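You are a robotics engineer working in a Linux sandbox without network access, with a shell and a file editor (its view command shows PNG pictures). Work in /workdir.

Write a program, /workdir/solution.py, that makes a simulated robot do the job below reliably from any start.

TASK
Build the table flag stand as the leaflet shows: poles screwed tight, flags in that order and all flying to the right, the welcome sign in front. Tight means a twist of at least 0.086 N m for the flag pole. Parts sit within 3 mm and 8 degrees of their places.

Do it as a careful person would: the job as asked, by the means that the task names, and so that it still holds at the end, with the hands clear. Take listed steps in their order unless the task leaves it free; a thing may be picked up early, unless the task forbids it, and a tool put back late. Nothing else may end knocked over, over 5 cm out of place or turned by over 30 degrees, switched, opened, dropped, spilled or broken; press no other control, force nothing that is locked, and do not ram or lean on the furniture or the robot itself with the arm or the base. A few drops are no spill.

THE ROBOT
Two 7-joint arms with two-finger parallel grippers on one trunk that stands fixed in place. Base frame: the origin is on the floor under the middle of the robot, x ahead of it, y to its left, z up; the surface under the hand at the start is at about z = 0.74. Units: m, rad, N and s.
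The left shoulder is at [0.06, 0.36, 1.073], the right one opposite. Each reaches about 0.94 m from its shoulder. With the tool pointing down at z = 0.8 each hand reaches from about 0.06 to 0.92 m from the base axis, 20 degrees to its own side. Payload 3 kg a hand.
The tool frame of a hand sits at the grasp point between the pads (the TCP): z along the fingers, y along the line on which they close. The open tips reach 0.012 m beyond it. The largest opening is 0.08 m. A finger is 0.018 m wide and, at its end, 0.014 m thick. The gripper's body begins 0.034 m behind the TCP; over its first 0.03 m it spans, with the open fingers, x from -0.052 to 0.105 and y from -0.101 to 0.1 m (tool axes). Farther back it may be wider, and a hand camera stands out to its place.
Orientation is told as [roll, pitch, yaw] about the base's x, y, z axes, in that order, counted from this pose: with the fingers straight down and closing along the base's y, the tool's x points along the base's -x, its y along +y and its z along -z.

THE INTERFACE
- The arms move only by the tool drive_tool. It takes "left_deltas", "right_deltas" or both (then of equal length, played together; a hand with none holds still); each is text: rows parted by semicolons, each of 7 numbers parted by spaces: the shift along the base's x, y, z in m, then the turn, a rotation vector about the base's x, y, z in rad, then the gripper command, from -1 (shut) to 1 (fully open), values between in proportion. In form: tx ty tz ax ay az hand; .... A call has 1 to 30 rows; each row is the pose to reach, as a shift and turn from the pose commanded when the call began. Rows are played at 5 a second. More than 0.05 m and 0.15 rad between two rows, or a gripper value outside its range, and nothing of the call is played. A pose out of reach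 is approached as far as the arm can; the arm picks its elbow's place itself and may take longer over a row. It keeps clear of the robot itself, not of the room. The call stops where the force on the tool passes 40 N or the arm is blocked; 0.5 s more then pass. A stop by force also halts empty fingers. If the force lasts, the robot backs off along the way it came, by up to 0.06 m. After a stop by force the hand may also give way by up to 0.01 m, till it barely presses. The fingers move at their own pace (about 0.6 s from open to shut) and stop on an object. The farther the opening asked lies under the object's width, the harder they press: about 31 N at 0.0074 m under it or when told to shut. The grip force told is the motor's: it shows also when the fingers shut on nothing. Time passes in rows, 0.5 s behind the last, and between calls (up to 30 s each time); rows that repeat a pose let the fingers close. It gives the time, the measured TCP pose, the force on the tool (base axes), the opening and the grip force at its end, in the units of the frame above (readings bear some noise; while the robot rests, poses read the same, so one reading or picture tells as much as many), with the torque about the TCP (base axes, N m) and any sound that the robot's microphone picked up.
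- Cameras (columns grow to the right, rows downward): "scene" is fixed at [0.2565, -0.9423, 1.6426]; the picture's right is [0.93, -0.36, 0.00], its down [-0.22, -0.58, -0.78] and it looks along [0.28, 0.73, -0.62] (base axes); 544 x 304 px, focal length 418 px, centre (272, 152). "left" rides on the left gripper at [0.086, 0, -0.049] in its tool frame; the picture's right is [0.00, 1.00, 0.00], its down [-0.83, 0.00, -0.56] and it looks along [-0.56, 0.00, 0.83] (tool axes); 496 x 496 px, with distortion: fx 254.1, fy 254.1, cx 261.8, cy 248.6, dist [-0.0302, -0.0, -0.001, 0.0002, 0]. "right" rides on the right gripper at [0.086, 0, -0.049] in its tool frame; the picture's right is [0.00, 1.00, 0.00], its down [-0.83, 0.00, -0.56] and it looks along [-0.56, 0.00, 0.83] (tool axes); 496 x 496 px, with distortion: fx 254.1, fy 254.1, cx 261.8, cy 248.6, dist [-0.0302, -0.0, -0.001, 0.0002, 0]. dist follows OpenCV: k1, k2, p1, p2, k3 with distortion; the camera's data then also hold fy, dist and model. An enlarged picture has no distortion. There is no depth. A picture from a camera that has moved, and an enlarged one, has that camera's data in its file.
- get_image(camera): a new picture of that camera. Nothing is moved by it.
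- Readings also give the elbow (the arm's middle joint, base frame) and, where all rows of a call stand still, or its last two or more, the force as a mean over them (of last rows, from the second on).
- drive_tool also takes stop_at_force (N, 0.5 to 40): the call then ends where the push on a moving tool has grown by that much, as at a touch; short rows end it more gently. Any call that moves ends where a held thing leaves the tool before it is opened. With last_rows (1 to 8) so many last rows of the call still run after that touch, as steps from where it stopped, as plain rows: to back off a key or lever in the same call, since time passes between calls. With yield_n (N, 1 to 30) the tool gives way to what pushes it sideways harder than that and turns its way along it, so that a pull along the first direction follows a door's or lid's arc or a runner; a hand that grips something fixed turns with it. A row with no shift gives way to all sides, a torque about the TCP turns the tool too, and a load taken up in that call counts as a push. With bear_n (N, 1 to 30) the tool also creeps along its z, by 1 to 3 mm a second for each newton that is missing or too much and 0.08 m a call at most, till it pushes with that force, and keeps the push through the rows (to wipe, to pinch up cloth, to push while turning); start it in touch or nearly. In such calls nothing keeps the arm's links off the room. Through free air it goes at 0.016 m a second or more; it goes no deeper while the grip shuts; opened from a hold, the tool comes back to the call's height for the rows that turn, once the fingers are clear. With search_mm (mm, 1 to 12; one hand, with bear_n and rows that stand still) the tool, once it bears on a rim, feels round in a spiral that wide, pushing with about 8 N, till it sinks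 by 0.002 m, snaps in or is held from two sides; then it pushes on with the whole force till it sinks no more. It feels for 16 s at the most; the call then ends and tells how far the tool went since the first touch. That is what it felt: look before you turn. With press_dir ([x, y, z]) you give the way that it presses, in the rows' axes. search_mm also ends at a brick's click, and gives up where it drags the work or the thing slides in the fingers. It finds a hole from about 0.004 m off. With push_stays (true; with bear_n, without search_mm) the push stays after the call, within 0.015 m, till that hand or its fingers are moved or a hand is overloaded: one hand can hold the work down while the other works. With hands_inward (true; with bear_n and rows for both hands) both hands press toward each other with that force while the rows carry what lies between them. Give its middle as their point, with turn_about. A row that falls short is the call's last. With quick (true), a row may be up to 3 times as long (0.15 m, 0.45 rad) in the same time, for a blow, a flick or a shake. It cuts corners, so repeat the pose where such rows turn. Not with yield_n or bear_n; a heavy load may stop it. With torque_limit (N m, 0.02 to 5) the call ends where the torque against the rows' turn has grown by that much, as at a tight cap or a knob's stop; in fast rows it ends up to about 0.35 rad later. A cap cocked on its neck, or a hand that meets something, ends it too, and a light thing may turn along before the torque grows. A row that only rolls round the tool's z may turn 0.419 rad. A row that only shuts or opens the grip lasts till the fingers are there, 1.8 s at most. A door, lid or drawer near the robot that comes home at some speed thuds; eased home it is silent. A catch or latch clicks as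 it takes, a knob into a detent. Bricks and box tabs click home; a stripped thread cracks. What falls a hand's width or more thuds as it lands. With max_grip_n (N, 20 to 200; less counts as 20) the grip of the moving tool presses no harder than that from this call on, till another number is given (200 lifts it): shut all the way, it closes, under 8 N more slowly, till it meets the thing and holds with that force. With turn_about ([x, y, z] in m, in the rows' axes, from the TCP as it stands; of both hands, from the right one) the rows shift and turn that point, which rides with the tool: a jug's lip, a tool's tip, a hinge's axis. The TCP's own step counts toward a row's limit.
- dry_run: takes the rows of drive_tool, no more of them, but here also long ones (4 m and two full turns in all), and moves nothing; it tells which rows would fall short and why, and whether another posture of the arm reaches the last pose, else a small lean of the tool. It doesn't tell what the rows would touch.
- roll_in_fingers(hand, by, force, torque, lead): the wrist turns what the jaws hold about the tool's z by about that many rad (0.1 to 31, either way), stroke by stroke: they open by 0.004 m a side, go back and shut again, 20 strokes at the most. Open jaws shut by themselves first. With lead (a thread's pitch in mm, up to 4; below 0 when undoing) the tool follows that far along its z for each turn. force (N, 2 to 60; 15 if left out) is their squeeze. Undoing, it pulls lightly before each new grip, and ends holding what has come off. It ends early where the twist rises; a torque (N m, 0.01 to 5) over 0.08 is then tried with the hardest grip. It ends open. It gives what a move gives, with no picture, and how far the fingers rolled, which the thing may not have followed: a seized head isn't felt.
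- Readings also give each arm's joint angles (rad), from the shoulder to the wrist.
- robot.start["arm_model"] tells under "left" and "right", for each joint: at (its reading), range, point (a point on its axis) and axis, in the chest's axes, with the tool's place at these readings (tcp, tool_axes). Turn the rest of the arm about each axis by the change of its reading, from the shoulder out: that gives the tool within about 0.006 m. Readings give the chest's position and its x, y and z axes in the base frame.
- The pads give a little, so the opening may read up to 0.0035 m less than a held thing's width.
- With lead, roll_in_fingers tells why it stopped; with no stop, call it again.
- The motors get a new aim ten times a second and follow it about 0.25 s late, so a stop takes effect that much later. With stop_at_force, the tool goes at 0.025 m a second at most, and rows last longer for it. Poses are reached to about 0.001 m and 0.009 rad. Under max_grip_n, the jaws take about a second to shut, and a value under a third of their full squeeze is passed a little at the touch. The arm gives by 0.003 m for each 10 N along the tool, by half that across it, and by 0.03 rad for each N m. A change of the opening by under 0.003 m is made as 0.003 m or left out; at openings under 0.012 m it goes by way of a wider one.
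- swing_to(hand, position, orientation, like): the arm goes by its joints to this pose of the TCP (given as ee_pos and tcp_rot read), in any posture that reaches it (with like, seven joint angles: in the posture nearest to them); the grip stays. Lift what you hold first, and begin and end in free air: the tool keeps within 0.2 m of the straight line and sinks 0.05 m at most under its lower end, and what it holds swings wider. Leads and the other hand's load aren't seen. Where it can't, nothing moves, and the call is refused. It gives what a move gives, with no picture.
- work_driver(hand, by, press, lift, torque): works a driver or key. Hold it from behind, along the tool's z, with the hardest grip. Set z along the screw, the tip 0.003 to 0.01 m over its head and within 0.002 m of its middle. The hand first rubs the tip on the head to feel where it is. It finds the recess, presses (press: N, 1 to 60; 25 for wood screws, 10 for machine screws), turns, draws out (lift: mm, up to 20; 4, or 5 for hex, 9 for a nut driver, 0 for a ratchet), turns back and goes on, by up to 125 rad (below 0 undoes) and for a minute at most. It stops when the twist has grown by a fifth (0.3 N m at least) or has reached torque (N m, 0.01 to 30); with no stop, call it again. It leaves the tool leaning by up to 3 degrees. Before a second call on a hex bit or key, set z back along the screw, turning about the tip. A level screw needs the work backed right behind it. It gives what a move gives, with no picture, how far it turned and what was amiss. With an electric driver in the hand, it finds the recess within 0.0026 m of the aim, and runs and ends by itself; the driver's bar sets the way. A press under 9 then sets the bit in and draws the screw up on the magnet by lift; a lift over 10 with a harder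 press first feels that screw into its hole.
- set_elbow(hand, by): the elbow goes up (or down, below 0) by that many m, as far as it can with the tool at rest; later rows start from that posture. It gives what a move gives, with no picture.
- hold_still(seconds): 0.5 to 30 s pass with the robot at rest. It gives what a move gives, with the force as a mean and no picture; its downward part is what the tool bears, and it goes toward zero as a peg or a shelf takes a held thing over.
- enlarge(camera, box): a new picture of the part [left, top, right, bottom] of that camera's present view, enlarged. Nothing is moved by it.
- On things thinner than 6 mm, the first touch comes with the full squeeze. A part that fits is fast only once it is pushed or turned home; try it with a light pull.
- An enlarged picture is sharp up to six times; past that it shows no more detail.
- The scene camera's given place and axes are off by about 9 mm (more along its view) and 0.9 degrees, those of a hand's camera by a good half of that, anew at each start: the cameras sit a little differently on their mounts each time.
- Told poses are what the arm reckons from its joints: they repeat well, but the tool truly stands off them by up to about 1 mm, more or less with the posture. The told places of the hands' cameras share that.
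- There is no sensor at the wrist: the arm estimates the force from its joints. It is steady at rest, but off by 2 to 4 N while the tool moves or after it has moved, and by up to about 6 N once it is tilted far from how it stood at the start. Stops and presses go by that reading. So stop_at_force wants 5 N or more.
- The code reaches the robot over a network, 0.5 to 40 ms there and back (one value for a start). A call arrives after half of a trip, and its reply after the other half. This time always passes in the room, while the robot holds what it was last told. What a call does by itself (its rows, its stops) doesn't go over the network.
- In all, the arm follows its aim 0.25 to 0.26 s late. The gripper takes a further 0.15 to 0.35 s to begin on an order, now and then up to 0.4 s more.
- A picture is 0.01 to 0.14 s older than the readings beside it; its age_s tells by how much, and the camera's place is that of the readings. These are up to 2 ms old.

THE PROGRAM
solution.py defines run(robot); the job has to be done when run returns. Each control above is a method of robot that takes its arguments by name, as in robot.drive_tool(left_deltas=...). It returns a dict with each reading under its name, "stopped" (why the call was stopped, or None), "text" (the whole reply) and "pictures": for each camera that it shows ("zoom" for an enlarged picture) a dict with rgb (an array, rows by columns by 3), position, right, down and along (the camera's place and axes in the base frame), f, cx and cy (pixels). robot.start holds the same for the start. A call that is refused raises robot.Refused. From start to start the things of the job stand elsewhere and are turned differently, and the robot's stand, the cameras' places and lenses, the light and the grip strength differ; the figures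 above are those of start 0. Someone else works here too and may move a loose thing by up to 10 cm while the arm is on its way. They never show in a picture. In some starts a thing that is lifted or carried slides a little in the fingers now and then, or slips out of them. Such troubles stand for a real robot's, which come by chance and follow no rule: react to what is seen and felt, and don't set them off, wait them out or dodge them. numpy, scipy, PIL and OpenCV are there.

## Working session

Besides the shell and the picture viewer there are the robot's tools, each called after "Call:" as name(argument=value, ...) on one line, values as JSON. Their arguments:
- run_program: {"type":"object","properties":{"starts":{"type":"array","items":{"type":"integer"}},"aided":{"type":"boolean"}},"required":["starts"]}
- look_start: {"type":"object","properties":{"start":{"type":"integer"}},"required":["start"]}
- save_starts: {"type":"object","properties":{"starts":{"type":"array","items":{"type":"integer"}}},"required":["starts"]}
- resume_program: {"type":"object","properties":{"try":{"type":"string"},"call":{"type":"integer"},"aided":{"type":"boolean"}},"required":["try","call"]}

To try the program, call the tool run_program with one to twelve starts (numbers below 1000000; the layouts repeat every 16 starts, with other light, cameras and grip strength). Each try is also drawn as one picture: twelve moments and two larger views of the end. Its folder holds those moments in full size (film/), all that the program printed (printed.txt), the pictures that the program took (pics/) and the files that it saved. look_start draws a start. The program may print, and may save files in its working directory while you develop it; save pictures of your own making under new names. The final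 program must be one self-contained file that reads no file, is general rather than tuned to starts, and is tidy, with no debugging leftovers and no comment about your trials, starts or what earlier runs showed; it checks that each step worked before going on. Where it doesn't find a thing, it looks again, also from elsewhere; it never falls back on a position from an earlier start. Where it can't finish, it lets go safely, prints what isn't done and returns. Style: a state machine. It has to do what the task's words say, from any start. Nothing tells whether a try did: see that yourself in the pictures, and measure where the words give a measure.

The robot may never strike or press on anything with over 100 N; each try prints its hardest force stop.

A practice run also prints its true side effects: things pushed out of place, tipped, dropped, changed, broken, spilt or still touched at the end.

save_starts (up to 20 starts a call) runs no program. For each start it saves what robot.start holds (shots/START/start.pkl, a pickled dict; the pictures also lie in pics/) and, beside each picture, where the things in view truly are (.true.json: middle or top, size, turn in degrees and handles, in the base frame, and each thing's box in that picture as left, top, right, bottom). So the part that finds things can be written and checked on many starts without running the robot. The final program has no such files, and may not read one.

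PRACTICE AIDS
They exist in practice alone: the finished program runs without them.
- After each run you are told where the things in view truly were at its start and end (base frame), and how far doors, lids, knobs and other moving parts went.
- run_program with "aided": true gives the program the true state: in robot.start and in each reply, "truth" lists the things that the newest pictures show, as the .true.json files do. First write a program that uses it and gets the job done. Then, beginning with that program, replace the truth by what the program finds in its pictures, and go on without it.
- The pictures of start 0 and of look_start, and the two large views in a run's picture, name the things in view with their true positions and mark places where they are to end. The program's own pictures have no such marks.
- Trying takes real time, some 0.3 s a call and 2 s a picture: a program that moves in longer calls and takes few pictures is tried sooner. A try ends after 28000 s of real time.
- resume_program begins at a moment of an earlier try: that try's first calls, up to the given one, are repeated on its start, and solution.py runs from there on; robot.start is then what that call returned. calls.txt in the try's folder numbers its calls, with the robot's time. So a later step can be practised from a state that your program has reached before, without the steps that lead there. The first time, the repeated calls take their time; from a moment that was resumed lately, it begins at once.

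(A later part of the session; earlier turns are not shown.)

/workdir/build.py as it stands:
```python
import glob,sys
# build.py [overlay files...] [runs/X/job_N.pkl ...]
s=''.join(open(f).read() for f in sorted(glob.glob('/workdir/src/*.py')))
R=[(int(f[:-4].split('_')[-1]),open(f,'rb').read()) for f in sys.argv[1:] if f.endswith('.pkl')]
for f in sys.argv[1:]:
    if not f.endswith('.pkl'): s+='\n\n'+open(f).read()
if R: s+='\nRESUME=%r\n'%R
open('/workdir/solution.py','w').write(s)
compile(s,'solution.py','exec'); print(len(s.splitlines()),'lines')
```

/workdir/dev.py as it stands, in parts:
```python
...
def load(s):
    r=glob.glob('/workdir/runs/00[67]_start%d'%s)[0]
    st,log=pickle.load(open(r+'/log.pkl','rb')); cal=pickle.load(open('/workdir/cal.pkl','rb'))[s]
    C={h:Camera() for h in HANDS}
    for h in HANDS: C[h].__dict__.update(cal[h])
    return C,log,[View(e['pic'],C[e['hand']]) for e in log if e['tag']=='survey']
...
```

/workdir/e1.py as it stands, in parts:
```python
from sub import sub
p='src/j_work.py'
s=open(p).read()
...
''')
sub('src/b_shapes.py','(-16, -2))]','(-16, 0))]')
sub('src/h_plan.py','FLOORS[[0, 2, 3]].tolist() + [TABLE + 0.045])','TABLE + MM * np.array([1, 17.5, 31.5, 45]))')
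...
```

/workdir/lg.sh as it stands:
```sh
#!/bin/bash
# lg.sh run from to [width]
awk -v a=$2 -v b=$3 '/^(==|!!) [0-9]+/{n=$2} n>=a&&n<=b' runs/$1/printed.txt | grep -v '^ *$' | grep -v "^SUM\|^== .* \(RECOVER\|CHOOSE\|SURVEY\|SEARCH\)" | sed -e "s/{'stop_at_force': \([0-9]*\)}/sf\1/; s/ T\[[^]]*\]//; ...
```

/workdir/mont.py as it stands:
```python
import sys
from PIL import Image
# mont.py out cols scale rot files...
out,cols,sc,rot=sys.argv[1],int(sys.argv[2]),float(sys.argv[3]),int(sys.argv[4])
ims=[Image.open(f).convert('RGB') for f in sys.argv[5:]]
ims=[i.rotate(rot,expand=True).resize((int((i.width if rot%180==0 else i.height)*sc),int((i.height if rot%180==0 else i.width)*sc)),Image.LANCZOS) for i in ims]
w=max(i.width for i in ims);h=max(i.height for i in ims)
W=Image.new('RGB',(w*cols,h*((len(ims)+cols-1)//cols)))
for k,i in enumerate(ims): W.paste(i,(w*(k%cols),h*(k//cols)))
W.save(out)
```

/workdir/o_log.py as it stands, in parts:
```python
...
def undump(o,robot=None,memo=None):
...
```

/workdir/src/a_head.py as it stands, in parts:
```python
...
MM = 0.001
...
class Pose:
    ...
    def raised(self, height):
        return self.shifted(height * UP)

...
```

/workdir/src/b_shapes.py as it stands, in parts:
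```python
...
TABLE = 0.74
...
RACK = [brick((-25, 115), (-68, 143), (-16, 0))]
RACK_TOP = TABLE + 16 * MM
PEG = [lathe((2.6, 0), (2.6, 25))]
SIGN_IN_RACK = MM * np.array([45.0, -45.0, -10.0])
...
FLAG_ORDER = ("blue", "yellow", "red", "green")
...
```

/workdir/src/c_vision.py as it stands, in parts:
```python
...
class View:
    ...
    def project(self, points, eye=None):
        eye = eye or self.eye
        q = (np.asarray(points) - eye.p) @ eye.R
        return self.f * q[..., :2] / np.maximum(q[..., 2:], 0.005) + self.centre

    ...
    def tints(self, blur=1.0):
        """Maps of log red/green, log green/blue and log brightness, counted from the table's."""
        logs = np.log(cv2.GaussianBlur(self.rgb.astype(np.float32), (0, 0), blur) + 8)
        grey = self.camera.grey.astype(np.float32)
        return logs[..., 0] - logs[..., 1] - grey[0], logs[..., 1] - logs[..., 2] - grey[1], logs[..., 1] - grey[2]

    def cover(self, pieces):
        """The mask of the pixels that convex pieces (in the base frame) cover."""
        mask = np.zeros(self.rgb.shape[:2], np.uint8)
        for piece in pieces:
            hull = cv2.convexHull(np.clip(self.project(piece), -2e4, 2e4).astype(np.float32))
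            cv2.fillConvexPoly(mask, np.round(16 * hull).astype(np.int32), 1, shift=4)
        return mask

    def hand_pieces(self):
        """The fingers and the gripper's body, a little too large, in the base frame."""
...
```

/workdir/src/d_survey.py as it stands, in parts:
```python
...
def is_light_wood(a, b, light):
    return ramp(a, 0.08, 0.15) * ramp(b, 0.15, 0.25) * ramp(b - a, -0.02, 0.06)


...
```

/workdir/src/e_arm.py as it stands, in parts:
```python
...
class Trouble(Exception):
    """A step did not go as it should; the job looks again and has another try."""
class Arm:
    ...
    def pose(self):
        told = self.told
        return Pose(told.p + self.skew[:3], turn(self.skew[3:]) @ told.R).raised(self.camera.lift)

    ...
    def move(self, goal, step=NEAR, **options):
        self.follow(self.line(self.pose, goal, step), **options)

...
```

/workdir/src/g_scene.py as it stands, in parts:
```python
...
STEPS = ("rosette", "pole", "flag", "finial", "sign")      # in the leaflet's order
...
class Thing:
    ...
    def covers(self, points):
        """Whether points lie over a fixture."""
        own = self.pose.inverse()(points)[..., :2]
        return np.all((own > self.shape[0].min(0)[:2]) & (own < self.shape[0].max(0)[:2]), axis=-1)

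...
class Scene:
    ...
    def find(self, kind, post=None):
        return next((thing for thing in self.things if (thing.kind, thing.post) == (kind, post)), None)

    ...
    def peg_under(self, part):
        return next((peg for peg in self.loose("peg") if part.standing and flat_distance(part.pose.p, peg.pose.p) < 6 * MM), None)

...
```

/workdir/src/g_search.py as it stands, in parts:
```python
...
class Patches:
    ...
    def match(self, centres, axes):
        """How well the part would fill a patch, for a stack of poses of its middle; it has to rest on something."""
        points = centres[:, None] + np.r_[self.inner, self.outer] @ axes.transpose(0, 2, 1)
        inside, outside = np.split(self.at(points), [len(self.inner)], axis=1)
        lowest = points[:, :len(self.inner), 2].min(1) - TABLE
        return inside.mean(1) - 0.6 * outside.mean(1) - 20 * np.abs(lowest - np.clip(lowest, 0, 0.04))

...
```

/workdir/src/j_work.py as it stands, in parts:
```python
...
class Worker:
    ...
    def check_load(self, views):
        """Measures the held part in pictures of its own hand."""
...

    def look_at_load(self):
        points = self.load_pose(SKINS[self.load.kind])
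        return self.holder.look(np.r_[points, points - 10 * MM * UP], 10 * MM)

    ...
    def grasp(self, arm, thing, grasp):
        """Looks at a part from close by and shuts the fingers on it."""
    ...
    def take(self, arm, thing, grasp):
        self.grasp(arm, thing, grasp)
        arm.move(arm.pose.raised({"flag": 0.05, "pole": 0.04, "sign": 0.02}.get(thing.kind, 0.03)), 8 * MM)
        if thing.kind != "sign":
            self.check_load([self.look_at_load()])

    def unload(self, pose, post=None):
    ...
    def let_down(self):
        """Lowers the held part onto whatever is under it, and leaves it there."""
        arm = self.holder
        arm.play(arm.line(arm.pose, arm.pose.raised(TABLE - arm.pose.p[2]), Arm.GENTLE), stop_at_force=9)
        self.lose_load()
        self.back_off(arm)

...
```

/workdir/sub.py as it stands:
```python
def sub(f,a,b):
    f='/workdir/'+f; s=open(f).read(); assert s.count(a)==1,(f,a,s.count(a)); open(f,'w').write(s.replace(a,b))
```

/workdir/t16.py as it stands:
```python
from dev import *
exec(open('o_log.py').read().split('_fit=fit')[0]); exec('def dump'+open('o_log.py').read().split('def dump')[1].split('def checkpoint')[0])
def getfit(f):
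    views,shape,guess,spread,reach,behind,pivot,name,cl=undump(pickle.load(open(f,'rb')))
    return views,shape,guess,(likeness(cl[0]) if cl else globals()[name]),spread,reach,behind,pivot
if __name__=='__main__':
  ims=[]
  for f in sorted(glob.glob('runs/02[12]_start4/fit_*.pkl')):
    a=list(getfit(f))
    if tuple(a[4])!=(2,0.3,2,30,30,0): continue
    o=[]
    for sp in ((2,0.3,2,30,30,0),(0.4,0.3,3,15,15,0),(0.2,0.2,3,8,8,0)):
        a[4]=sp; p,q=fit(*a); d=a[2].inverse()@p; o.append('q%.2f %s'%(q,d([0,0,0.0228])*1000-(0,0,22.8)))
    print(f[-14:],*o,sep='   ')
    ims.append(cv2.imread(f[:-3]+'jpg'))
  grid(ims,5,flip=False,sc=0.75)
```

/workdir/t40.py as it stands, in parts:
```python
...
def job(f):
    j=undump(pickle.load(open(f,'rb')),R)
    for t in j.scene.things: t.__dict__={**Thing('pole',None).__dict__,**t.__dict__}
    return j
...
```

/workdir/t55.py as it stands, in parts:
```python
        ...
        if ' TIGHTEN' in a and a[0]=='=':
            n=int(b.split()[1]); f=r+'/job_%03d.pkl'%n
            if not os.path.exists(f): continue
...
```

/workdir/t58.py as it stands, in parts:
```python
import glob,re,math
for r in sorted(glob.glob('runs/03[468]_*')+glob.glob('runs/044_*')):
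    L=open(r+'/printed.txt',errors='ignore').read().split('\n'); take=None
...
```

```bash
cd /workdir && cat > t62.py <<'E'
from t40 import *
import glob
for f in sorted(glob.glob('runs/044_start16/job_*.pkl'))[::6]+['runs/044_start16/job_913.pkl']:
    j=job(f)
    print(f[-7:-4],[(t.colour,t.post,np.round(t.pose.p,3).tolist(),round(math.degrees(t.pose.yaw)),t.doubts) for t in j.scene.things if t.colour=='blue'], [np.round(t.pose.p,3).tolist() for t in j.scene.things if t.kind=='rack'])
E
python t62.py; ls runs/044_start16 | grep -v '^fit\|^job' | head -30; python - <<'E'
import json
for t in json.load(open('/workdir/shots/0/pics/000_scene.true.json')) if True else []:
    print(t if not isinstance(t,dict) else {k:t[k] for k in t if k!='box'})
E
```

```text
000 [] []
106 [('blue', None, [0.899, -0.081, 0.756], -99, 0)] [[0.779, -0.063, 0.756]]
125 [('blue', None, [0.899, -0.081, 0.756], -99, 0)] [[0.779, -0.063, 0.756]]
164 [('blue', None, [0.899, -0.081, 0.756], -99, 0)] [[0.779, -0.063, 0.756]]
326 [('blue', None, [0.899, -0.081, 0.756], -99, 0)] [[0.779, -0.063, 0.756]]
412 [('blue', None, [0.899, -0.081, 0.756], -99, 0)] [[0.779, -0.063, 0.756]]
485 [('blue', None, [0.899, -0.081, 0.756], -99, 0)] [[0.779, -0.063, 0.756]]
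574 [('blue', None, [0.899, -0.081, 0.756], -99, 0)] [[0.779, -0.063, 0.756]]
647 [('blue', None, [0.899, -0.081, 0.756], -99, 0)] [[0.779, -0.063, 0.756]]
743 [('blue', None, [0.899, -0.081, 0.756], -99, 0)] [[0.779, -0.063, 0.756]]
831 [('blue', None, [0.899, -0.081, 0.756], -99, 0)] [[0.779, -0.063, 0.756]]
851 [('blue', None, [0.899, -0.081, 0.756], -99, 0)] [[0.779, -0.063, 0.756]]
913 [('blue', None, [1.028, -0.161, 0.756], -124, 0)] [[0.927, -0.094, 0.756]]
calls.txt
film
film.png
loc_1005.pkl
loc_1017.pkl
loc_1057.pkl
loc_1069.pkl
loc_1109.pkl
loc_1121.pkl
loc_1161.pkl
loc_1173.pkl
loc_1213.pkl
loc_1225.pkl
loc_1265.pkl
loc_1277.pkl
loc_204.pkl
loc_255.pkl
loc_312.pkl
loc_393.pkl
loc_691.pkl
loc_797.pkl
loc_811.pkl
loc_901.pkl
loc_913.pkl
loc_953.pkl
loc_965.pkl
pics
printed.txt
solution.py
survey_028.pkl
time_s
things
```

```bash
cd /workdir && ./lg.sh 044_start16 780 960 200 | head -60; ls runs/044_start16/survey*; tail -c 3500 runs/044_start16/printed.txt | grep -v '^ *$' | cut -c1-400 | tail -20
```

```text
  fit_797_155 q0.87 d[-1.59  0.63 -0.59] r[-26.  12.  -1.]
  fit_797_156 q1.00 d[ 1.71 -0.46 -1.53] r[ 27. -11.   3.]
  fit_797_157 q0.88 d[-0.01  0.03  0.01] r[-0.  0. -1.]
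  fit_797_158 q1.00 d[ 0. -0. -0.] r[-0. -0.  0.]
  locate 797 flag [0.79 0.01 0.74] (array([ 0.78, -0.01,  0.75]), 90)
  fit_811_159 q0.60 d[ 0.13  0.23 -0.52] r[ -7. -64.  17.]
  fit_811_160 q0.97 d[ 0.17 -2.08  5.13] r[ 9. 77. 27.]
  fit_811_161 q0.66 d[ 0.08 -0.21 -0.32] r[ -1. -10.   5.]
  fit_811_162 q0.97 d[-0.01 -0.02  0.05] r[-0.  1.  0.]
  locate 811 flag [ 0.85 -0.09  0.74] (array([ 0.86, -0.08,  0.76]), 0)
   B flag green None [0.817, 0.027, 0.743] 92 lean 90 
== 811 SWING t1858 w2309 yellow None right 2.9 [ 59.01 -37.65  51.  ] tilt 0  
  fit_813_163 q1.00 d[-0.32  0.2   0.01] r[-1. -0. -1.]
  fit_813_164 q0.33 d[-0.5   0.24  0.01] r[ 0. -0. -1.]
  fit_813_165 q0.32 d[-0.39  0.37  0.  ] r[ -0.  -0. -17.]
  #815 drive r n5 sf9 p[851.3, -140.3, 816.2] F[-1.1, 0.6, -2.7] op0.0 g23  
  #816 drive r n15 sf14 p[815.0, -120.2, 816.4] F[-0.1, 0.7, -0.1] op0.0 g23  
  fit_818_166 q0.91 d[ 0.06  0.01 -0.01] r[ 1. -0. 25.]
  fit_818_167 q0.32 d[ 0.43  0.09 -0.01] r[ 1. -0. 15.]
  fit_818_168 q0.40 d[ 1.23 -0.14 -0.01] r[-0. -0. -5.]
== 818 TAKE t1886 w2340 yellow None right 2.2 [70.  0. 51.] tilt 0  
  fit_820_169 q0.84 d[-0.35 -0.04  0.  ] r[-1. -0.  6.]
  fit_820_170 q0.40 d[-0.32 -0.11  0.  ] r[ 0. -0. 35.]
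  fit_820_171 q0.46 d[-0.3  -0.02 -0.  ] r[ -0.  -0. -78.]
  #822 drive r n7 sf9 p[801.1, -114.4, 806.2] F[1.1, 0.6, -0.8] op23.9 g0  
  fit_827_172 q0.89 d[ 4.95  1.75 -9.08] r[ -5. -87. -26.]
== 827 PUT_DOWN t1906 w2357
  #831 drive r n3  p[442.5, -32.4, 845.1] F[1.2, 1.5, 0.7] op0.8 g29 stop2 force on the tool passed  
!! 831 PUT_DOWN: the right arm did not arrive (stop2 force on the tool passed its limit at 43 N (the readings are from after the stop); the commanded pose is now the measured one) ['put_down', 'travel
   text: ["right joints allow a turn about the tool's z of: [2.618, -4.538]", 'stops so far: 1, the hardest at 43 N', 'stop2 force on the tool passed its limit at 43 N (the readings are from after the
== 833 PUT_DOWN t1921 w2387
!! 837 PUT_DOWN: the right arm did not arrive (it fell short) ['put_down', 'travel', 'follow']
   text: ["right joints allow a turn about the tool's z of: [1.047, -5.934]", 'stops so far: 1, the hardest at 43 N'] [[-0.665, -0.541, -0.009, 2.475, -0.003, 1.208, -0.674], [0.7, 0.457, 0.113, 2.147
== 839 PUT_DOWN t1935 w2409
!! 843 PUT_DOWN: the right arm did not arrive (it fell short) ['put_down', 'travel', 'follow']
   text: ["right joints allow a turn about the tool's z of: [2.618, -4.538]", 'stops so far: 1, the hardest at 43 N'] [[-0.665, -0.541, -0.009, 2.475, -0.003, 1.208, -0.674], [0.693, 0.284, 0.014, 2.4
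== 845 PUT_DOWN t1949 w2429
  fit_849_173 q0.77 d[-3.98 -0.73  7.14] r[-0. 76. 11.]
  fit_849_174 q0.78 d[-4.   -2.19  6.49] r[ 3. 77. 35.]
  fit_849_175 q0.74 d[-2.85  3.16  5.77] r[  1.  55. -42.]
  fit_849_176 q0.68 d[-5.81  0.33 10.53] r[ -1. 115.  -5.]
  fit_849_177 q0.68 d[-4.62 -2.41  7.79] r[ 2. 90. 37.]
  fit_849_178 q0.68 d[-4.39  3.43  7.25] r[ -3.  86. -50.]
  fit_849_179 q0.51 d[-5.58  0.27  9.51] r[ -3. 109.  -6.]
  fit_849_180 q0.35 d[-0.93 -3.05  1.4 ] r[ 1. 18. 47.]
  fit_849_181 q0.48 d[-4.29  3.2   6.57] r[ -5.  84. -51.]
  fit_849_182 q0.69 d[-3.48 -0.64  6.16] r[ 0. 66. 10.]
  fit_849_183 q0.69 d[-3.36 -2.19  5.4 ] r[ 3. 64. 36.]
  fit_849_184 q0.69 d[-2.95  3.72  6.04] r[  1.  58. -50.]
  fit_849_185 q0.51 d[-1.1  -0.45  1.51] r[-1. 20.  5.]
  fit_849_186 q0.57 d[-3.17 -2.37  5.01] r[ 2. 60. 37.]
  fit_849_187 q0.58 d[-3.49  3.49  5.62] r[ -2.  68. -51.]
  fit_849_188 q0.28 d[-2.49  0.37  3.92] r[-1. 47. -7.]
  fit_849_189 q0.31 d[-1.16 -2.62  1.76] r[ 1. 22. 41.]
  fit_849_190 q0.39 d[-3.95  3.28  6.22] r[ -4.  77. -52.]
  fit_849_191 q0.64 d[-3.98 -0.53  7.17] r[ 0. 76.  9.]
  fit_849_192 q0.65 d[-5.04 -2.29  8.69] r[ 2. 98. 36.]
  fit_849_193 q0.61 d[-0.01  3.71  0.37] r[  1.   2. -51.]
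  fit_849_194 q0.56 d[-5.25 -0.56  8.93] r[ -2. 102.   7.]
  fit_849_195 q0.43 d[-2.51 -2.3   3.93] r[ 1. 47. 36.]
runs/044_start16/survey_028.pkl
runs/044_start16/survey_1043.pkl
runs/044_start16/survey_1095.pkl
runs/044_start16/survey_1147.pkl
runs/044_start16/survey_1199.pkl
runs/044_start16/survey_1251.pkl
runs/044_start16/survey_192.pkl
runs/044_start16/survey_243.pkl
runs/044_start16/survey_300.pkl
runs/044_start16/survey_379.pkl
runs/044_start16/survey_677.pkl
runs/044_start16/survey_783.pkl
runs/044_start16/survey_887.pkl
runs/044_start16/survey_939.pkl
runs/044_start16/survey_991.pkl
== 1277 FINISH t2660 w3300
Not done: flag (3), finial (4), sign (1)
SUM 1279 9 w3314 163!TAKE finial: a finial is not where it was expected; 204 PUSH; 255 PUSH; 312 PICK_UP; 326 HAND_OVER; 351!PUT_DOWN finial: slip; 647!FIT flag: slip; 754!SWING flag: a flag is not where it was expected; 831!PUT_DOWN flag: the right arm did not arrive (stopped in row 2 (ri; 837!PUT_DOWN flag: the right arm did not arrive (it fell short); 843!PUT_DOWN flag: the right arm did not ar
```

View /workdir/runs/044_start16/film.png

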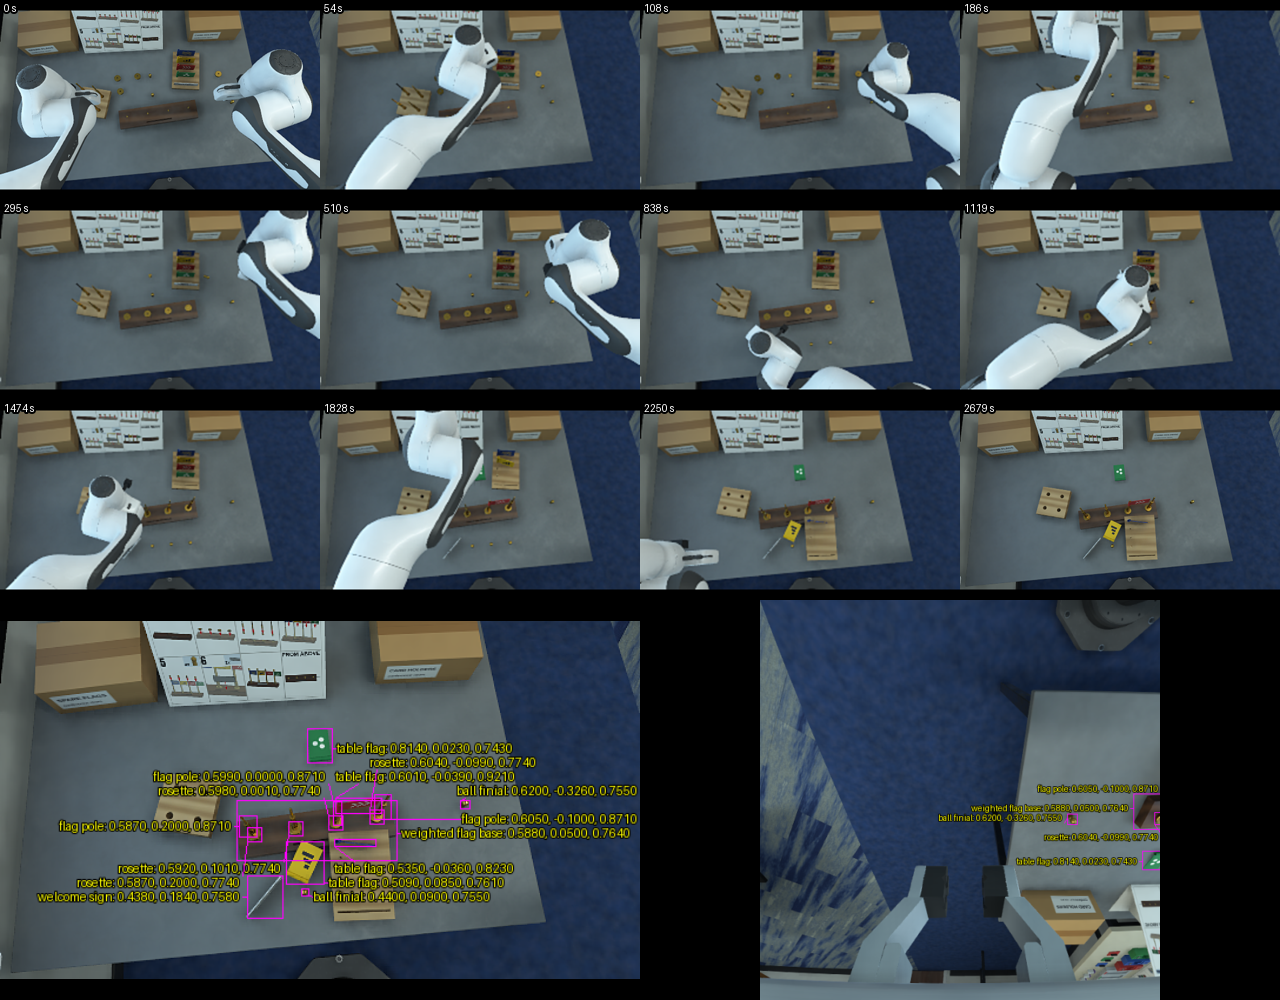

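```bash
cd /workdir && ls runs/044_start16/fit_82* runs/044_start16/fit_849_173* runs/044_start16/pics | tail -0; python mont.py v/m.png 3 0.9 0 runs/044_start16/fit_820_169.jpg runs/044_start16/fit_827_172.jpg runs/044_start16/fit_849_173.jpg; sed -n 815,850p runs/044_start16/calls.txt | cut -c1-220
```

```text
815 1880.7 s drive_tool
816 1884.2 s drive_tool
817 1886.0 s drive_tool
818 1886.0 s enlarge
819 1896.7 s drive_tool
820 1896.7 s enlarge
821 1898.0 s drive_tool
822 1899.9 s drive_tool
823 1900.8 s drive_tool
824 1901.8 s drive_tool
825 1903.7 s drive_tool
826 1905.8 s drive_tool
827 1905.8 s enlarge
828 1909.3 s drive_tool
829 1912.2 s swing_to
830 1915.5 s drive_tool
831 1916.3 s drive_tool
832 1917.9 s drive_tool
833 1920.8 s drive_tool
834 1923.6 s drive_tool
835 1926.2 s swing_to
836 1929.5 s drive_tool
837 1930.4 s drive_tool
838 1931.9 s drive_tool
839 1934.8 s drive_tool
840 1937.6 s drive_tool
841 1940.2 s swing_to
842 1943.5 s drive_tool
843 1944.4 s drive_tool
844 1946.0 s drive_tool
845 1948.9 s drive_tool
846 1951.8 s drive_tool
847 1955.1 s swing_to
848 1958.4 s drive_tool
849 1958.5 s enlarge
850 1961.4 s drive_tool
```

View /workdir/v/m.png

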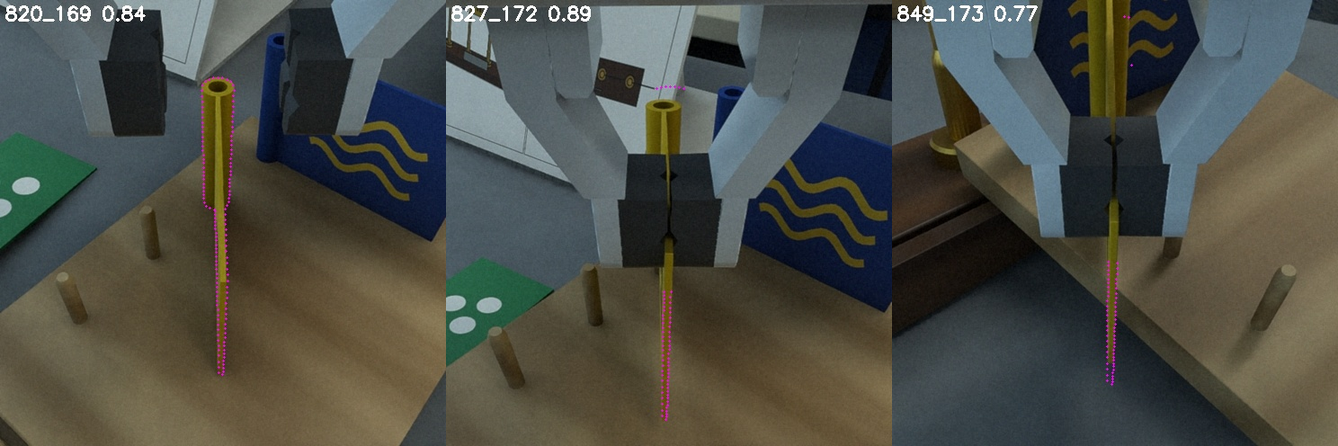

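```bash
cd /workdir && cat t16.py t50.py; cat > t63.py <<'E'
from t40 import *
import glob,re
def band(view,rack,others,off):
    lo,hi=RACK[0].min(0)-off,RACK[0].max(0)+off
    c=np.array([(lo[0],lo[1],0),(hi[0],lo[1],0),(hi[0],hi[1],0),(lo[0],hi[1],0)])
    pts=rack.pose(np.concatenate([np.linspace(a,b,40) for a,b in zip(c,np.roll(c,1,0))]))
    clear=np.float32(1-view.cover(view.hand_pieces()+others))
    px=np.float32(np.clip(view.project(pts),-9,999))[None]
    w=cv2.remap(clear,px,None,cv2.INTER_NEAREST); wood=cv2.remap(np.float32(is_light_wood(*view.tints())),px,None,cv2.INTER_NEAREST)
    return w.sum(),(w*wood).sum()/(w.sum()+5)
for run in sorted(glob.glob('runs/044_*')+glob.glob('runs/040_*')):
    L=[l.split() for l in open(run+'/printed.txt') if re.match(r'(==|!!) \d+ ',l)]
    for a,b in zip(L,L[1:]):
        if a[2]=='TAKE' and a[5] in FLAG_ORDER and b[0]=='==':
            n=int(b[1]); fs=sorted(glob.glob(run+'/fit_%03d_*.pkl'%n))
            if not fs or not os.path.exists(run+'/job_%03d.pkl'%n): continue
            j=job(run+'/job_%03d.pkl'%n); rack=j.scene.find('rack')
            if not rack.covers(j.load.pose.p): continue
            views=undump(pickle.load(open(fs[0],'rb')))[0]
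            oth=[p for t in j.scene.things if t.kind in STEPS for p in t.pieces]
            print(run[5:],n,a[5],'%.0f'%(j.grip.p[0]*1000),' '.join('%3d %.2f |'%band(views[0],rack,oth,o) for o in (0.012,0.02,0.03)))
E
python t63.py
```

```text
from dev import *
exec(open('o_log.py').read().split('_fit=fit')[0]); exec('def dump'+open('o_log.py').read().split('def dump')[1].split('def checkpoint')[0])
def getfit(f):
    views,shape,guess,spread,reach,behind,pivot,name,cl=undump(pickle.load(open(f,'rb')))
    return views,shape,guess,(likeness(cl[0]) if cl else globals()[name]),spread,reach,behind,pivot
if __name__=='__main__':
  ims=[]
  for f in sorted(glob.glob('runs/02[12]_start4/fit_*.pkl')):
    a=list(getfit(f))
    if tuple(a[4])!=(2,0.3,2,30,30,0): continue
    o=[]
    for sp in ((2,0.3,2,30,30,0),(0.4,0.3,3,15,15,0),(0.2,0.2,3,8,8,0)):
        a[4]=sp; p,q=fit(*a); d=a[2].inverse()@p; o.append('q%.2f %s'%(q,d([0,0,0.0228])*1000-(0,0,22.8)))
    print(f[-14:],*o,sep='   ')
    ims.append(cv2.imread(f[:-3]+'jpg'))
  grid(ims,5,flip=False,sc=0.75)
from t40 import *
import json,os
from PIL import Image
def pic(f):
    d=json.load(open(f[:-3]+'json')); d['rgb']=np.array(Image.open(f).convert('RGB')); return d
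def calviews(run,k0,cam):
    fs=sorted(glob.glob('runs/%s/pics/*_zoom.png'%run),key=lambda f:int(os.path.basename(f).split('_')[0]))[k0:k0+10]
    vs=[View(pic(f),cam) for f in fs]
    return [vs[:3],vs[3:6]]+[[v] for v in vs[6:]]
if __name__=='__main__':
    j=job('runs/044_start19/job_053.pkl'); sc=j.scene; arm=j.arms[0]
    G=calviews('044_start19',8,arm.camera)
    place=G[0][0].tool.p
    part=min(sc.loose('rosette','finial'),key=lambda t:flat_distance(t.pose.p,place)); print(part.kind,part.pose.p,[ (t.kind,t.pose.p) for t in sc.loose('rosette','finial')])
    screens=[piece for other in sc.loose(*ROUND) if other is not part for piece in other.pieces]
    ims=[]
    for g in G:
        for v in g:
            p,q=fit([v],part.shape,Pose(part.pose.p),brass,(30,30,10,0,0,0),25*MM,screens); print(round(q,2),(p.p-part.pose.p)*1000)
            ims.append(draw(v,[p(x) for x in part.shape]))
    grid(ims,5,sc=0.6)
044_start16 646 green -0  66 0.01 |  65 0.01 |  60 0.02 |
044_start16 702 red 30  31 0.03 |  25 0.03 |  18 0.04 |
044_start16 827 yellow 70  18 0.78 |  14 0.68 |   4 0.11 |
044_start17 359 green -1  67 0.01 |  67 0.00 |  65 0.01 |
044_start17 379 red 0  54 0.02 |  50 0.02 |  64 0.01 |
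044_start17 402 yellow 0  70 0.00 |  67 0.00 |  67 0.00 |
044_start17 459 blue 50  52 0.00 |  49 0.00 |  47 0.00 |
044_start18 386 green -1  66 0.00 |  64 0.00 |  64 0.01 |
044_start18 407 red 70  21 0.04 |  19 0.04 |  16 0.00 |
044_start18 454 yellow 1  66 0.00 |  67 0.00 |  62 0.01 |
044_start18 502 blue -1  61 0.00 |  60 0.00 |  58 0.01 |
044_start20 492 green -1  67 0.01 |  68 0.01 |  67 0.01 |
044_start20 547 red -0  63 0.01 |  56 0.02 |  53 0.00 |
044_start20 571 yellow 0  81 0.00 |  77 0.00 |  73 0.00 |
044_start20 601 blue 51  60 0.00 |  48 0.00 |  41 0.24 |
044_start21 456 green 0  36 0.00 |  36 0.00 |  27 0.00 |
044_start21 478 red 0  16 0.05 |  12 0.00 |  12 0.00 |
044_start21 498 yellow 0  40 0.00 |  39 0.00 |  33 0.00 |
044_start21 523 blue 0  43 0.00 |  44 0.00 |  43 0.00 |
044_start22 648 green 30  49 0.00 |  45 0.00 |  43 0.00 |
044_start22 687 red -0  52 0.02 |  50 0.02 |  50 0.02 |
044_start22 722 yellow 29  26 0.00 |  25 0.00 |  25 0.00 |
044_start22 778 blue 70  50 0.00 |  47 0.00 |  44 0.00 |
044_start23 548 green -0  66 0.00 |  65 0.00 |  63 0.00 |
044_start23 569 red -0  46 0.02 |  46 0.00 |  44 0.00 |
044_start23 720 yellow 30  28 0.03 |  27 0.00 |  27 0.00 |
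044_start24 358 green 30  45 0.00 |  45 0.03 |  42 0.04 |
044_start24 401 red -0  57 0.02 |  52 0.02 |  49 0.02 |
044_start24 421 yellow -0  77 0.00 |  73 0.00 |  69 0.12 |
044_start24 455 blue 30  59 0.00 |  56 0.00 |  54 0.00 |
044_start26 419 green -0  67 0.03 |  69 0.03 |  72 0.00 |
044_start26 468 red 0  63 0.03 |  57 0.03 |  77 0.00 |
044_start26 510 yellow -0  78 0.00 |  75 0.00 |  76 0.01 |
044_start26 554 blue 0  68 0.00 |  67 0.00 |  65 0.00 |
044_start28 428 green -0  36 0.00 |  37 0.00 |  32 0.00 |
044_start28 461 red 0  48 0.00 |  44 0.00 |  44 0.02 |
044_start28 549 yellow -0  42 0.00 |  32 0.00 |  33 0.00 |
044_start28 580 blue 49  53 0.00 |  50 0.00 |  42 0.21 |
```

```bash
cd /workdir && python - <<'E'
from sub import sub
sub('src/j_work.py','''        self.grasp(arm, thing, grasp)
        arm.move(arm.pose.raised({"flag": 0.05, "pole": 0.04, "sign": 0.02}.get(thing.kind, 0.03)), 8 * MM)
        if thing.kind != "sign":
            self.check_load([self.look_at_load()])
''','''        on_peg = self.scene.peg_under(thing)
        self.grasp(arm, thing, grasp)
        arm.move(arm.pose.raised({"flag": 0.05, "pole": 0.04, "sign": 0.02}.get(thing.kind, 0.03)), 8 * MM)
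        if thing.kind != "sign":
            view = self.look_at_load()
            if on_peg and self.rack_risen(view):
                self.let_down()
                raise Trouble(f"the {thing.kind} is jammed on its peg")
            self.check_load([view])
''')
sub('src/j_work.py','''    def look_at_load(self):
''','''    def rack_risen(self, view):
        """Whether the rack has come up with the hand: it then hides the table round its place."""
        corners = self.scene.find("rack").pose(RACK_SURROUND)
        ring = np.concatenate([np.linspace(a, b, 40) for a, b in zip(corners, np.roll(corners, 1, 0))])
        pixels = np.float32(np.clip(view.project(ring), -9, 999))[None]
        clear = 1 - view.cover(view.hand_pieces())
        seen, wood = (cv2.remap(np.float32(mask), pixels, None, cv2.INTER_NEAREST).sum()
                      for mask in (clear, clear * is_light_wood(*view.tints())))
        return wood > 0.45 * (seen + 5)

    def look_at_load(self):
''')
sub('src/b_shapes.py','''RACK_TOP = TABLE + 16 * MM
''','''RACK_SURROUND = MM * np.array([(-37, -80, 0), (127, -80, 0), (127, 155, 0), (-37, 155, 0)])
RACK_TOP = TABLE + 16 * MM
''')
E
cat dev.py | head -20; python build.py o_log.py o_r.py; cat > t63.py <<'E'
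from t40 import *
import glob,re
o=[]
for run in sorted(glob.glob('runs/044_*')):
    L=[l.split() for l in open(run+'/printed.txt') if re.match(r'(==|!!) \d+ ',l)]
    for a,b in zip(L,L[1:]):
        if a[2]=='TAKE' and a[5] in FLAG_ORDER and b[0]=='==':
            n=int(b[1]); fs=sorted(glob.glob(run+'/fit_%03d_*.pkl'%n))
            if not fs or not os.path.exists(run+'/job_%03d.pkl'%n): continue
            j=job(run+'/job_%03d.pkl'%n); rack=j.scene.find('rack')
            if not rack.covers(j.load.pose.p): continue
            views=undump(pickle.load(open(fs[0],'rb')))[0]
            o.append(int(j.rack_risen(views[0])))
print(o)
E
python t63.py
```

```text
import glob,pickle,time,sys
for f in sorted(glob.glob('/workdir/src/*.py')): exec(compile(open(f).read(),f,'exec'))
np.set_printoptions(precision=2,suppress=True,linewidth=200)
def draw(view,pieces,sc=1,col=(255,0,255),im=None,hid=True):
    if im is None: im=cv2.resize(view.rgb,None,fx=sc,fy=sc,interpolation=cv2.INTER_CUBIC)[...,::-1].copy()
    m=view.cover(view.hand_pieces()) if hid else np.zeros(view.rgb.shape[:2],np.uint8)
    if len(pieces):
      P,n=outline(view,pieces,m)
      for p in view.project(P): cv2.circle(im,tuple(np.round((p+0.5)*sc-0.5).astype(int)),1 if sc>1 else 0,col,-1)
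    return im
def grid(ims,cols,name='v/a.png',flip=True,sc=1):
    ims=[i[::-1,::-1] if flip else i for i in ims]; ims=ims+[ims[0]*0]*(-len(ims)%cols)
    g=np.vstack([np.hstack(ims[i:i+cols]) for i in range(0,len(ims),cols)])
    cv2.imwrite('/workdir/'+name,g if sc==1 else cv2.resize(g,None,fx=sc,fy=sc,interpolation=cv2.INTER_AREA))
def load(s):
    r=glob.glob('/workdir/runs/00[67]_start%d'%s)[0]
    st,log=pickle.load(open(r+'/log.pkl','rb')); cal=pickle.load(open('/workdir/cal.pkl','rb'))[s]
    C={h:Camera() for h in HANDS}
    for h in HANDS: C[h].__dict__.update(cal[h])
    return C,log,[View(e['pic'],C[e['hand']]) for e in log if e['tag']=='survey']
2809 lines
[0, 0, 1, 0, 0, 0, 0, 0, 0, 0, 0, 0, 0, 0, 0, 0, 0, 0, 0, 0, 0, 0, 0, 0, 0, 0, 0, 0, 0, 0, 0, 0, 0, 0, 0, 0, 0, 0]
```

Call:
run_program(starts=[32,33,35,37,39,41,42,43,44,45,46,47], aided=false)

```text
start 32: the program ran to its end; ended at 2136 s after 1010 calls; force stops 0; side effects: none; picture: runs/045_start32/film.png
truly, at the start (base frame, m): weighted flag base middle [0.588, 0.049, 0.764], turned -86.0 degrees; rosette middle [0.802, 0.139, 0.744], turned 99.0 degrees; table flag middle [0.893, -0.121, 0.784], turned -98.0 degrees; ball finial middle [0.62, -0.326, 0.755], turned 144.0 degrees; rosette middle [0.727, 0.231, 0.744], turned -109.0 degrees; table flag middle [0.853, -0.116, 0.784], turned -98.0 degrees; ball finial middle [0.691, 0.069, 0.755], turned 54.0 degrees; rosette middle [0.8, 0.243, 0.744], turned -117.0 degrees; table flag middle [0.814, -0.11, 0.784], turned -98.0 degrees; ball finial middle [0.795, 0.073, 0.755], turned -69.0 degrees; rosette middle [0.778, -0.284, 0.744], turned 23.0 degrees; table flag middle [0.774, -0.105, 0.784], turned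 -98.0 degrees; ball finial middle [0.704, -0.291, 0.755], turned 58.0 degrees; welcome sign middle [0.729, -0.104, 0.764], turned -98.0 degrees; flag pole middle [0.651, 0.404, 0.839], turned 76.0 degrees; flag pole middle [0.718, 0.386, 0.839], turned 76.0 degrees
truly, at the end (base frame, m): weighted flag base middle [0.588, 0.049, 0.764], turned -87.0 degrees; rosette middle [0.599, 0.0, 0.774], turned 101.0 degrees; table flag middle [0.59, 0.16, 0.922], turned -86.0 degrees; ball finial middle [0.605, -0.1, 0.967], turned 179.0 degrees; rosette middle [0.593, 0.1, 0.774], turned -109.0 degrees; table flag middle [0.596, 0.06, 0.921], turned -86.0 degrees; ball finial middle [0.587, 0.199, 0.967], turned 60.0 degrees; rosette middle [0.587, 0.2, 0.774], turned -172.0 degrees; table flag middle [0.601, -0.04, 0.921], turned -87.0 degrees; ball finial middle [0.599, 0.0, 0.967], turned -152.0 degrees; rosette middle [0.604, -0.101, 0.774], turned 26.0 degrees; table flag middle [0.607, -0.14, 0.921], turned -87.0 degrees; ball finial middle [0.593, 0.099, 0.967], turned 91.0 degrees; welcome sign middle [0.557, 0.047, 0.778], turned 93.0 degrees; flag pole middle [0.605, -0.1, 0.871], turned 32.0 degrees; flag pole middle [0.587, 0.199, 0.871], turned 64.0 degrees
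                                                                                                                                                                                                                                                                                                                                                                                                                                                                                                                                                                                                                                                                                                                                                                                                                                                                                                                                                                                                                                                                                                                                                                                                                                                                                                                                                                                                                                                                                                                                                                                                                                                                                                                                                                                                                                                                                                                                                                                                                                                                                                                                                                                                                                                                                                                                                                                                                          
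SUM 1010 17 w2746 154!FIT rosette: slip; 271!PUT_DOWN finial: slip; 608!SWING flag: a flag is not where it was expected; 858!TAKE sign: slip; 901 PICK_UP; 916 HAND_OVER

start 33: the program ran to its end; ended at 2053 s after 871 calls; force stops 0; side effects: none; picture: runs/045_start33/film.png
truly, at the start (base frame, m): weighted flag base middle [0.615, 0.15, 0.764], turned -90.0 degrees; rosette middle [0.753, 0.022, 0.744], turned 142.0 degrees; table flag middle [0.842, -0.154, 0.784], turned -89.0 degrees; ball finial middle [0.802, 0.086, 0.755], turned 180.0 degrees; rosette middle [0.815, 0.216, 0.744], turned -113.0 degrees; table flag middle [0.802, -0.154, 0.784], turned -89.0 degrees; ball finial middle [0.547, -0.095, 0.755], turned -16.0 degrees; rosette middle [0.747, 0.233, 0.744], turned 34.0 degrees; table flag middle [0.762, -0.155, 0.784], turned -89.0 degrees; ball finial middle [0.498, 0.045, 0.755], turned -53.0 degrees; rosette middle [0.715, 0.095, 0.744], turned -42.0 degrees; table flag middle [0.722, -0.155, 0.784], turned -89.0 degrees; ball finial middle [0.5, -0.074, 0.755], turned -2.0 degrees; welcome sign middle [0.677, -0.161, 0.764], turned -89.0 degrees; flag pole middle [0.739, 0.482, 0.839], turned 89.0 degrees; flag pole middle [0.809, 0.481, 0.839], turned 89.0 degrees
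truly, at the end (base frame, m): weighted flag base middle [0.613, 0.151, 0.764], turned -90.0 degrees; rosette middle [0.62, 0.002, 0.774], turned -128.0 degrees; table flag middle [0.622, 0.262, 0.921], turned -90.0 degrees; ball finial middle [0.621, 0.102, 0.967], turned -69.0 degrees; rosette middle [0.621, 0.201, 0.774], turned -129.0 degrees; table flag middle [0.622, 0.162, 0.921], turned -89.0 degrees; ball finial middle [0.622, 0.301, 0.967], turned -75.0 degrees; rosette middle [0.621, 0.301, 0.774], turned 13.0 degrees; table flag middle [0.621, 0.062, 0.921], turned -90.0 degrees; ball finial middle [0.622, 0.201, 0.967], turned -101.0 degrees; rosette middle [0.621, 0.101, 0.774], turned 92.0 degrees; table flag middle [0.621, -0.038, 0.921], turned -89.0 degrees; ball finial middle [0.621, 0.002, 0.967], turned 75.0 degrees; welcome sign middle [0.582, 0.151, 0.778], turned -90.0 degrees; flag pole middle [0.62, 0.001, 0.871], turned 39.0 degrees; flag pole middle [0.622, 0.301, 0.871], turned 23.0 degrees
                                                                                                                                                                                                                                                                                                                                                                                                                                                                                                                                                                                                                                                                                                                                                                                                                                                                                                                                                                                                                                                                                                                                                                                                                                                                                                                                                                                                                 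                                                                                                                                                                                                                                                                                                                                                                                                                                                                                                                                                                                                                                                                                                                                                                                                                                                                                                                                                                                                                                   
SUM 871 17 w2580 147!FIT rosette: slip; 488!FIT flag: slip; 531 PICK_UP; 545 HAND_OVER; 681!TAKE finial: a finial is not where it was expected

start 35: the program ran to its end; ended at 1523 s after 651 calls; force stops 0; side effects: none; picture: runs/045_start35/film.png
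truly, at the start (base frame, m): weighted flag base middle [0.565, 0.05, 0.764], turned -90.0 degrees; rosette middle [0.479, -0.007, 0.744], turned -11.0 degrees; table flag middle [0.825, -0.207, 0.784], turned -92.0 degrees; ball finial middle [0.491, -0.393, 0.755], turned -67.0 degrees; rosette middle [0.456, 0.049, 0.744], turned -82.0 degrees; table flag middle [0.785, -0.206, 0.784], turned -92.0 degrees; ball finial middle [0.69, -0.054, 0.755], turned -81.0 degrees; rosette middle [0.719, 0.189, 0.744], turned 124.0 degrees; table flag middle [0.745, -0.204, 0.784], turned -92.0 degrees; ball finial middle [0.789, -0.348, 0.755], turned 88.0 degrees; rosette middle [0.736, -0.018, 0.744], turned -161.0 degrees; table flag middle [0.705, -0.203, 0.784], turned -92.0 degrees; ball finial middle [0.603, -0.361, 0.755], turned 157.0 degrees; welcome sign middle [0.66, -0.206, 0.764], turned -92.0 degrees; flag pole middle [0.729, 0.387, 0.839], turned 62.0 degrees; flag pole middle [0.791, 0.354, 0.839], turned 62.0 degrees
truly, at the end (base frame, m): weighted flag base middle [0.565, 0.051, 0.764], turned -90.0 degrees; rosette middle [0.573, 0.0, 0.774], turned 49.0 degrees; table flag middle [0.573, 0.161, 0.921], turned -89.0 degrees; ball finial middle [0.573, -0.099, 0.967], turned -20.0 degrees; rosette middle [0.573, 0.101, 0.774], turned -142.0 degrees; table flag middle [0.573, 0.061, 0.921], turned -89.0 degrees; ball finial middle [0.573, 0.2, 0.967], turned -169.0 degrees; rosette middle [0.573, 0.201, 0.774], turned 33.0 degrees; table flag middle [0.573, -0.039, 0.921], turned -90.0 degrees; ball finial middle [0.573, 0.101, 0.967], turned 119.0 degrees; rosette middle [0.572, -0.1, 0.774], turned -116.0 degrees; table flag middle [0.573,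 -0.139, 0.921], turned -89.0 degrees; ball finial middle [0.573, 0.001, 0.967], turned 169.0 degrees; welcome sign middle [0.535, 0.05, 0.778], turned -90.0 degrees; flag pole middle [0.572, -0.099, 0.871], turned 31.0 degrees; flag pole middle [0.573, 0.201, 0.871], turned 33.0 degrees
                                                                                                                                                                                                                                                                                                                                                                                                                                                                                                                                                                                                                                                                                                                                                                                                                                                                                                                                                                                                                                                                                                                                                                                                                                                                                                                                                                                                                                                                                                                                                                                                                                                                                                                                                                                                                                                                                                                                                                                                                                                                                                                                                                                               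                                                                                                                                                                                                                                                                                                                                                                                  
SUM 651 17 w2093

start 37: the program ran to its end; ended at 1748 s after 794 calls; force stops 0; side effects: none; picture: runs/045_start37/film.png
truly, at the start (base frame, m): weighted flag base middle [0.529, 0.207, 0.764], turned -99.0 degrees; rosette middle [0.651, 0.321, 0.744], turned 83.0 degrees; table flag middle [0.815, 0.03, 0.784], turned -81.0 degrees; ball finial middle [0.518, -0.094, 0.755], turned 101.0 degrees; rosette middle [0.755, 0.259, 0.744], turned 58.0 degrees; table flag middle [0.775, 0.024, 0.784], turned -81.0 degrees; ball finial middle [0.686, 0.149, 0.755], turned 94.0 degrees; rosette middle [0.756, 0.173, 0.744], turned 23.0 degrees; table flag middle [0.736, 0.019, 0.784], turned -81.0 degrees; ball finial middle [0.506, -0.045, 0.755], turned 150.0 degrees; rosette middle [0.816, -0.134, 0.744], turned 175.0 degrees; table flag middle [0.696, 0.013, 0.784], turned -81.0 degrees; ball finial middle [0.736, -0.141, 0.755], turned 37.0 degrees; welcome sign middle [0.653, 0.001, 0.764], turned -81.0 degrees; flag pole middle [0.643, 0.546, 0.839], turned 81.0 degrees; flag pole middle [0.712, 0.534, 0.839], turned 81.0 degrees
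truly, at the end (base frame, m): weighted flag base middle [0.528, 0.207, 0.764], turned -100.0 degrees; rosette middle [0.544, 0.256, 0.774], turned 73.0 degrees; table flag middle [0.555, 0.315, 0.921], turned -99.0 degrees; ball finial middle [0.562, 0.353, 0.967], turned 108.0 degrees; rosette middle [0.528, 0.156, 0.774], turned 93.0 degrees; table flag middle [0.537, 0.216, 0.921], turned -100.0 degrees; ball finial middle [0.528, 0.156, 0.967], turned 53.0 degrees; rosette middle [0.51, 0.059, 0.774], turned 88.0 degrees; table flag middle [0.522, 0.117, 0.921], turned -99.0 degrees; ball finial middle [0.545, 0.255, 0.967], turned -175.0 degrees; rosette middle [0.562, 0.354, 0.774], turned 177.0 degrees; table flag middle [0.504, 0.019, 0.921], turned -100.0 degrees; ball finial middle [0.511, 0.058, 0.967], turned 38.0 degrees; welcome sign middle [0.498, 0.213, 0.778], turned -100.0 degrees; flag pole middle [0.511, 0.058, 0.871], turned 42.0 degrees; flag pole middle [0.561, 0.354, 0.871], turned 43.0 degrees
                                                                                                                                                                                                                                                                                                                                                                                                                                                                                                                                                                                                                                                                                                                                                                                                                                                                                                                                                                                                                                                                                                                                                                                                                                                                                                                                                                                                                 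                                                                                                                                                                                                                                                                                                                                                                                                                                                                                                                                                                                                                                                                                                                                                                                                                                                                                                                                                                                                                                                 
SUM 794 17 w2332 395!FIT pole: the pole could not be spun (it turns too hard, or ; 750!FIT sign: the sign does not find the slot

start 39: the program ran to its end; ended at 1857 s after 804 calls; force stops 0; side effects: none; picture: runs/045_start39/film.png
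truly, at the start (base frame, m): weighted flag base middle [0.623, 0.214, 0.764], turned -89.0 degrees; rosette middle [0.572, 0.587, 0.744], turned -50.0 degrees; table flag middle [0.858, -0.062, 0.784], turned -88.0 degrees; ball finial middle [0.565, -0.147, 0.755], turned -61.0 degrees; rosette middle [0.718, 0.198, 0.744], turned -115.0 degrees; table flag middle [0.818, -0.064, 0.784], turned -88.0 degrees; ball finial middle [0.543, 0.006, 0.755], turned 44.0 degrees; rosette middle [0.813, 0.128, 0.744], turned 60.0 degrees; table flag middle [0.778, -0.065, 0.784], turned -88.0 degrees; ball finial middle [0.638, -0.05, 0.755], turned 146.0 degrees; rosette middle [0.494, 0.375, 0.744], turned 93.0 degrees; table flag middle [0.738, -0.067, 0.784], turned -88.0 degrees; ball finial middle [0.777, -0.205, 0.755], turned -171.0 degrees; welcome sign middle [0.693, -0.074, 0.764], turned -88.0 degrees; flag pole middle [0.655, 0.525, 0.839], turned 90.0 degrees; flag pole middle [0.725, 0.525, 0.839], turned 90.0 degrees
truly, at the end (base frame, m): weighted flag base middle [0.622, 0.214, 0.764], turned -89.0 degrees; rosette middle [0.627, 0.364, 0.774], turned -95.0 degrees; table flag middle [0.629, 0.324, 0.921], turned -88.0 degrees; ball finial middle [0.632, 0.164, 0.967], turned -15.0 degrees; rosette middle [0.632, 0.163, 0.774], turned 23.0 degrees; table flag middle [0.631, 0.225, 0.921], turned -88.0 degrees; ball finial middle [0.628, 0.364, 0.967], turned -1.0 degrees; rosette middle [0.634, 0.063, 0.774], turned 54.0 degrees; table flag middle [0.632, 0.124, 0.921], turned -89.0 degrees; ball finial middle [0.63, 0.263, 0.967], turned 40.0 degrees; rosette middle [0.629, 0.264, 0.774], turned 63.0 degrees; table flag middle [0.634, 0.025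, 0.921], turned -89.0 degrees; ball finial middle [0.634, 0.064, 0.967], turned -169.0 degrees; welcome sign middle [0.592, 0.214, 0.778], turned -89.0 degrees; flag pole middle [0.634, 0.064, 0.871], turned 48.0 degrees; flag pole middle [0.627, 0.364, 0.871], turned 45.0 degrees
                                                                                                                                                                                                                                                                                                                                                                                                                                                                                                                                                                                                                                                                                                                                                                                                                                                                                                                                                                                                                                                                                                                                                                                                                                                                                                                                                                                                                                                                                                                                                                                                                                                                                                                                                                                                                                                                                                                                                                                                                                                                                                                                                                                                     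                                                                                                                                                                                    
SUM 804 17 w2366 655!FIT sign: a sign is not where it was expected; 662!FIT sign: a sign is not where it was expected; 675!PUT_DOWN sign: a sign is not where it was expected; 718 PICK_UP; 730 HAND_OVER

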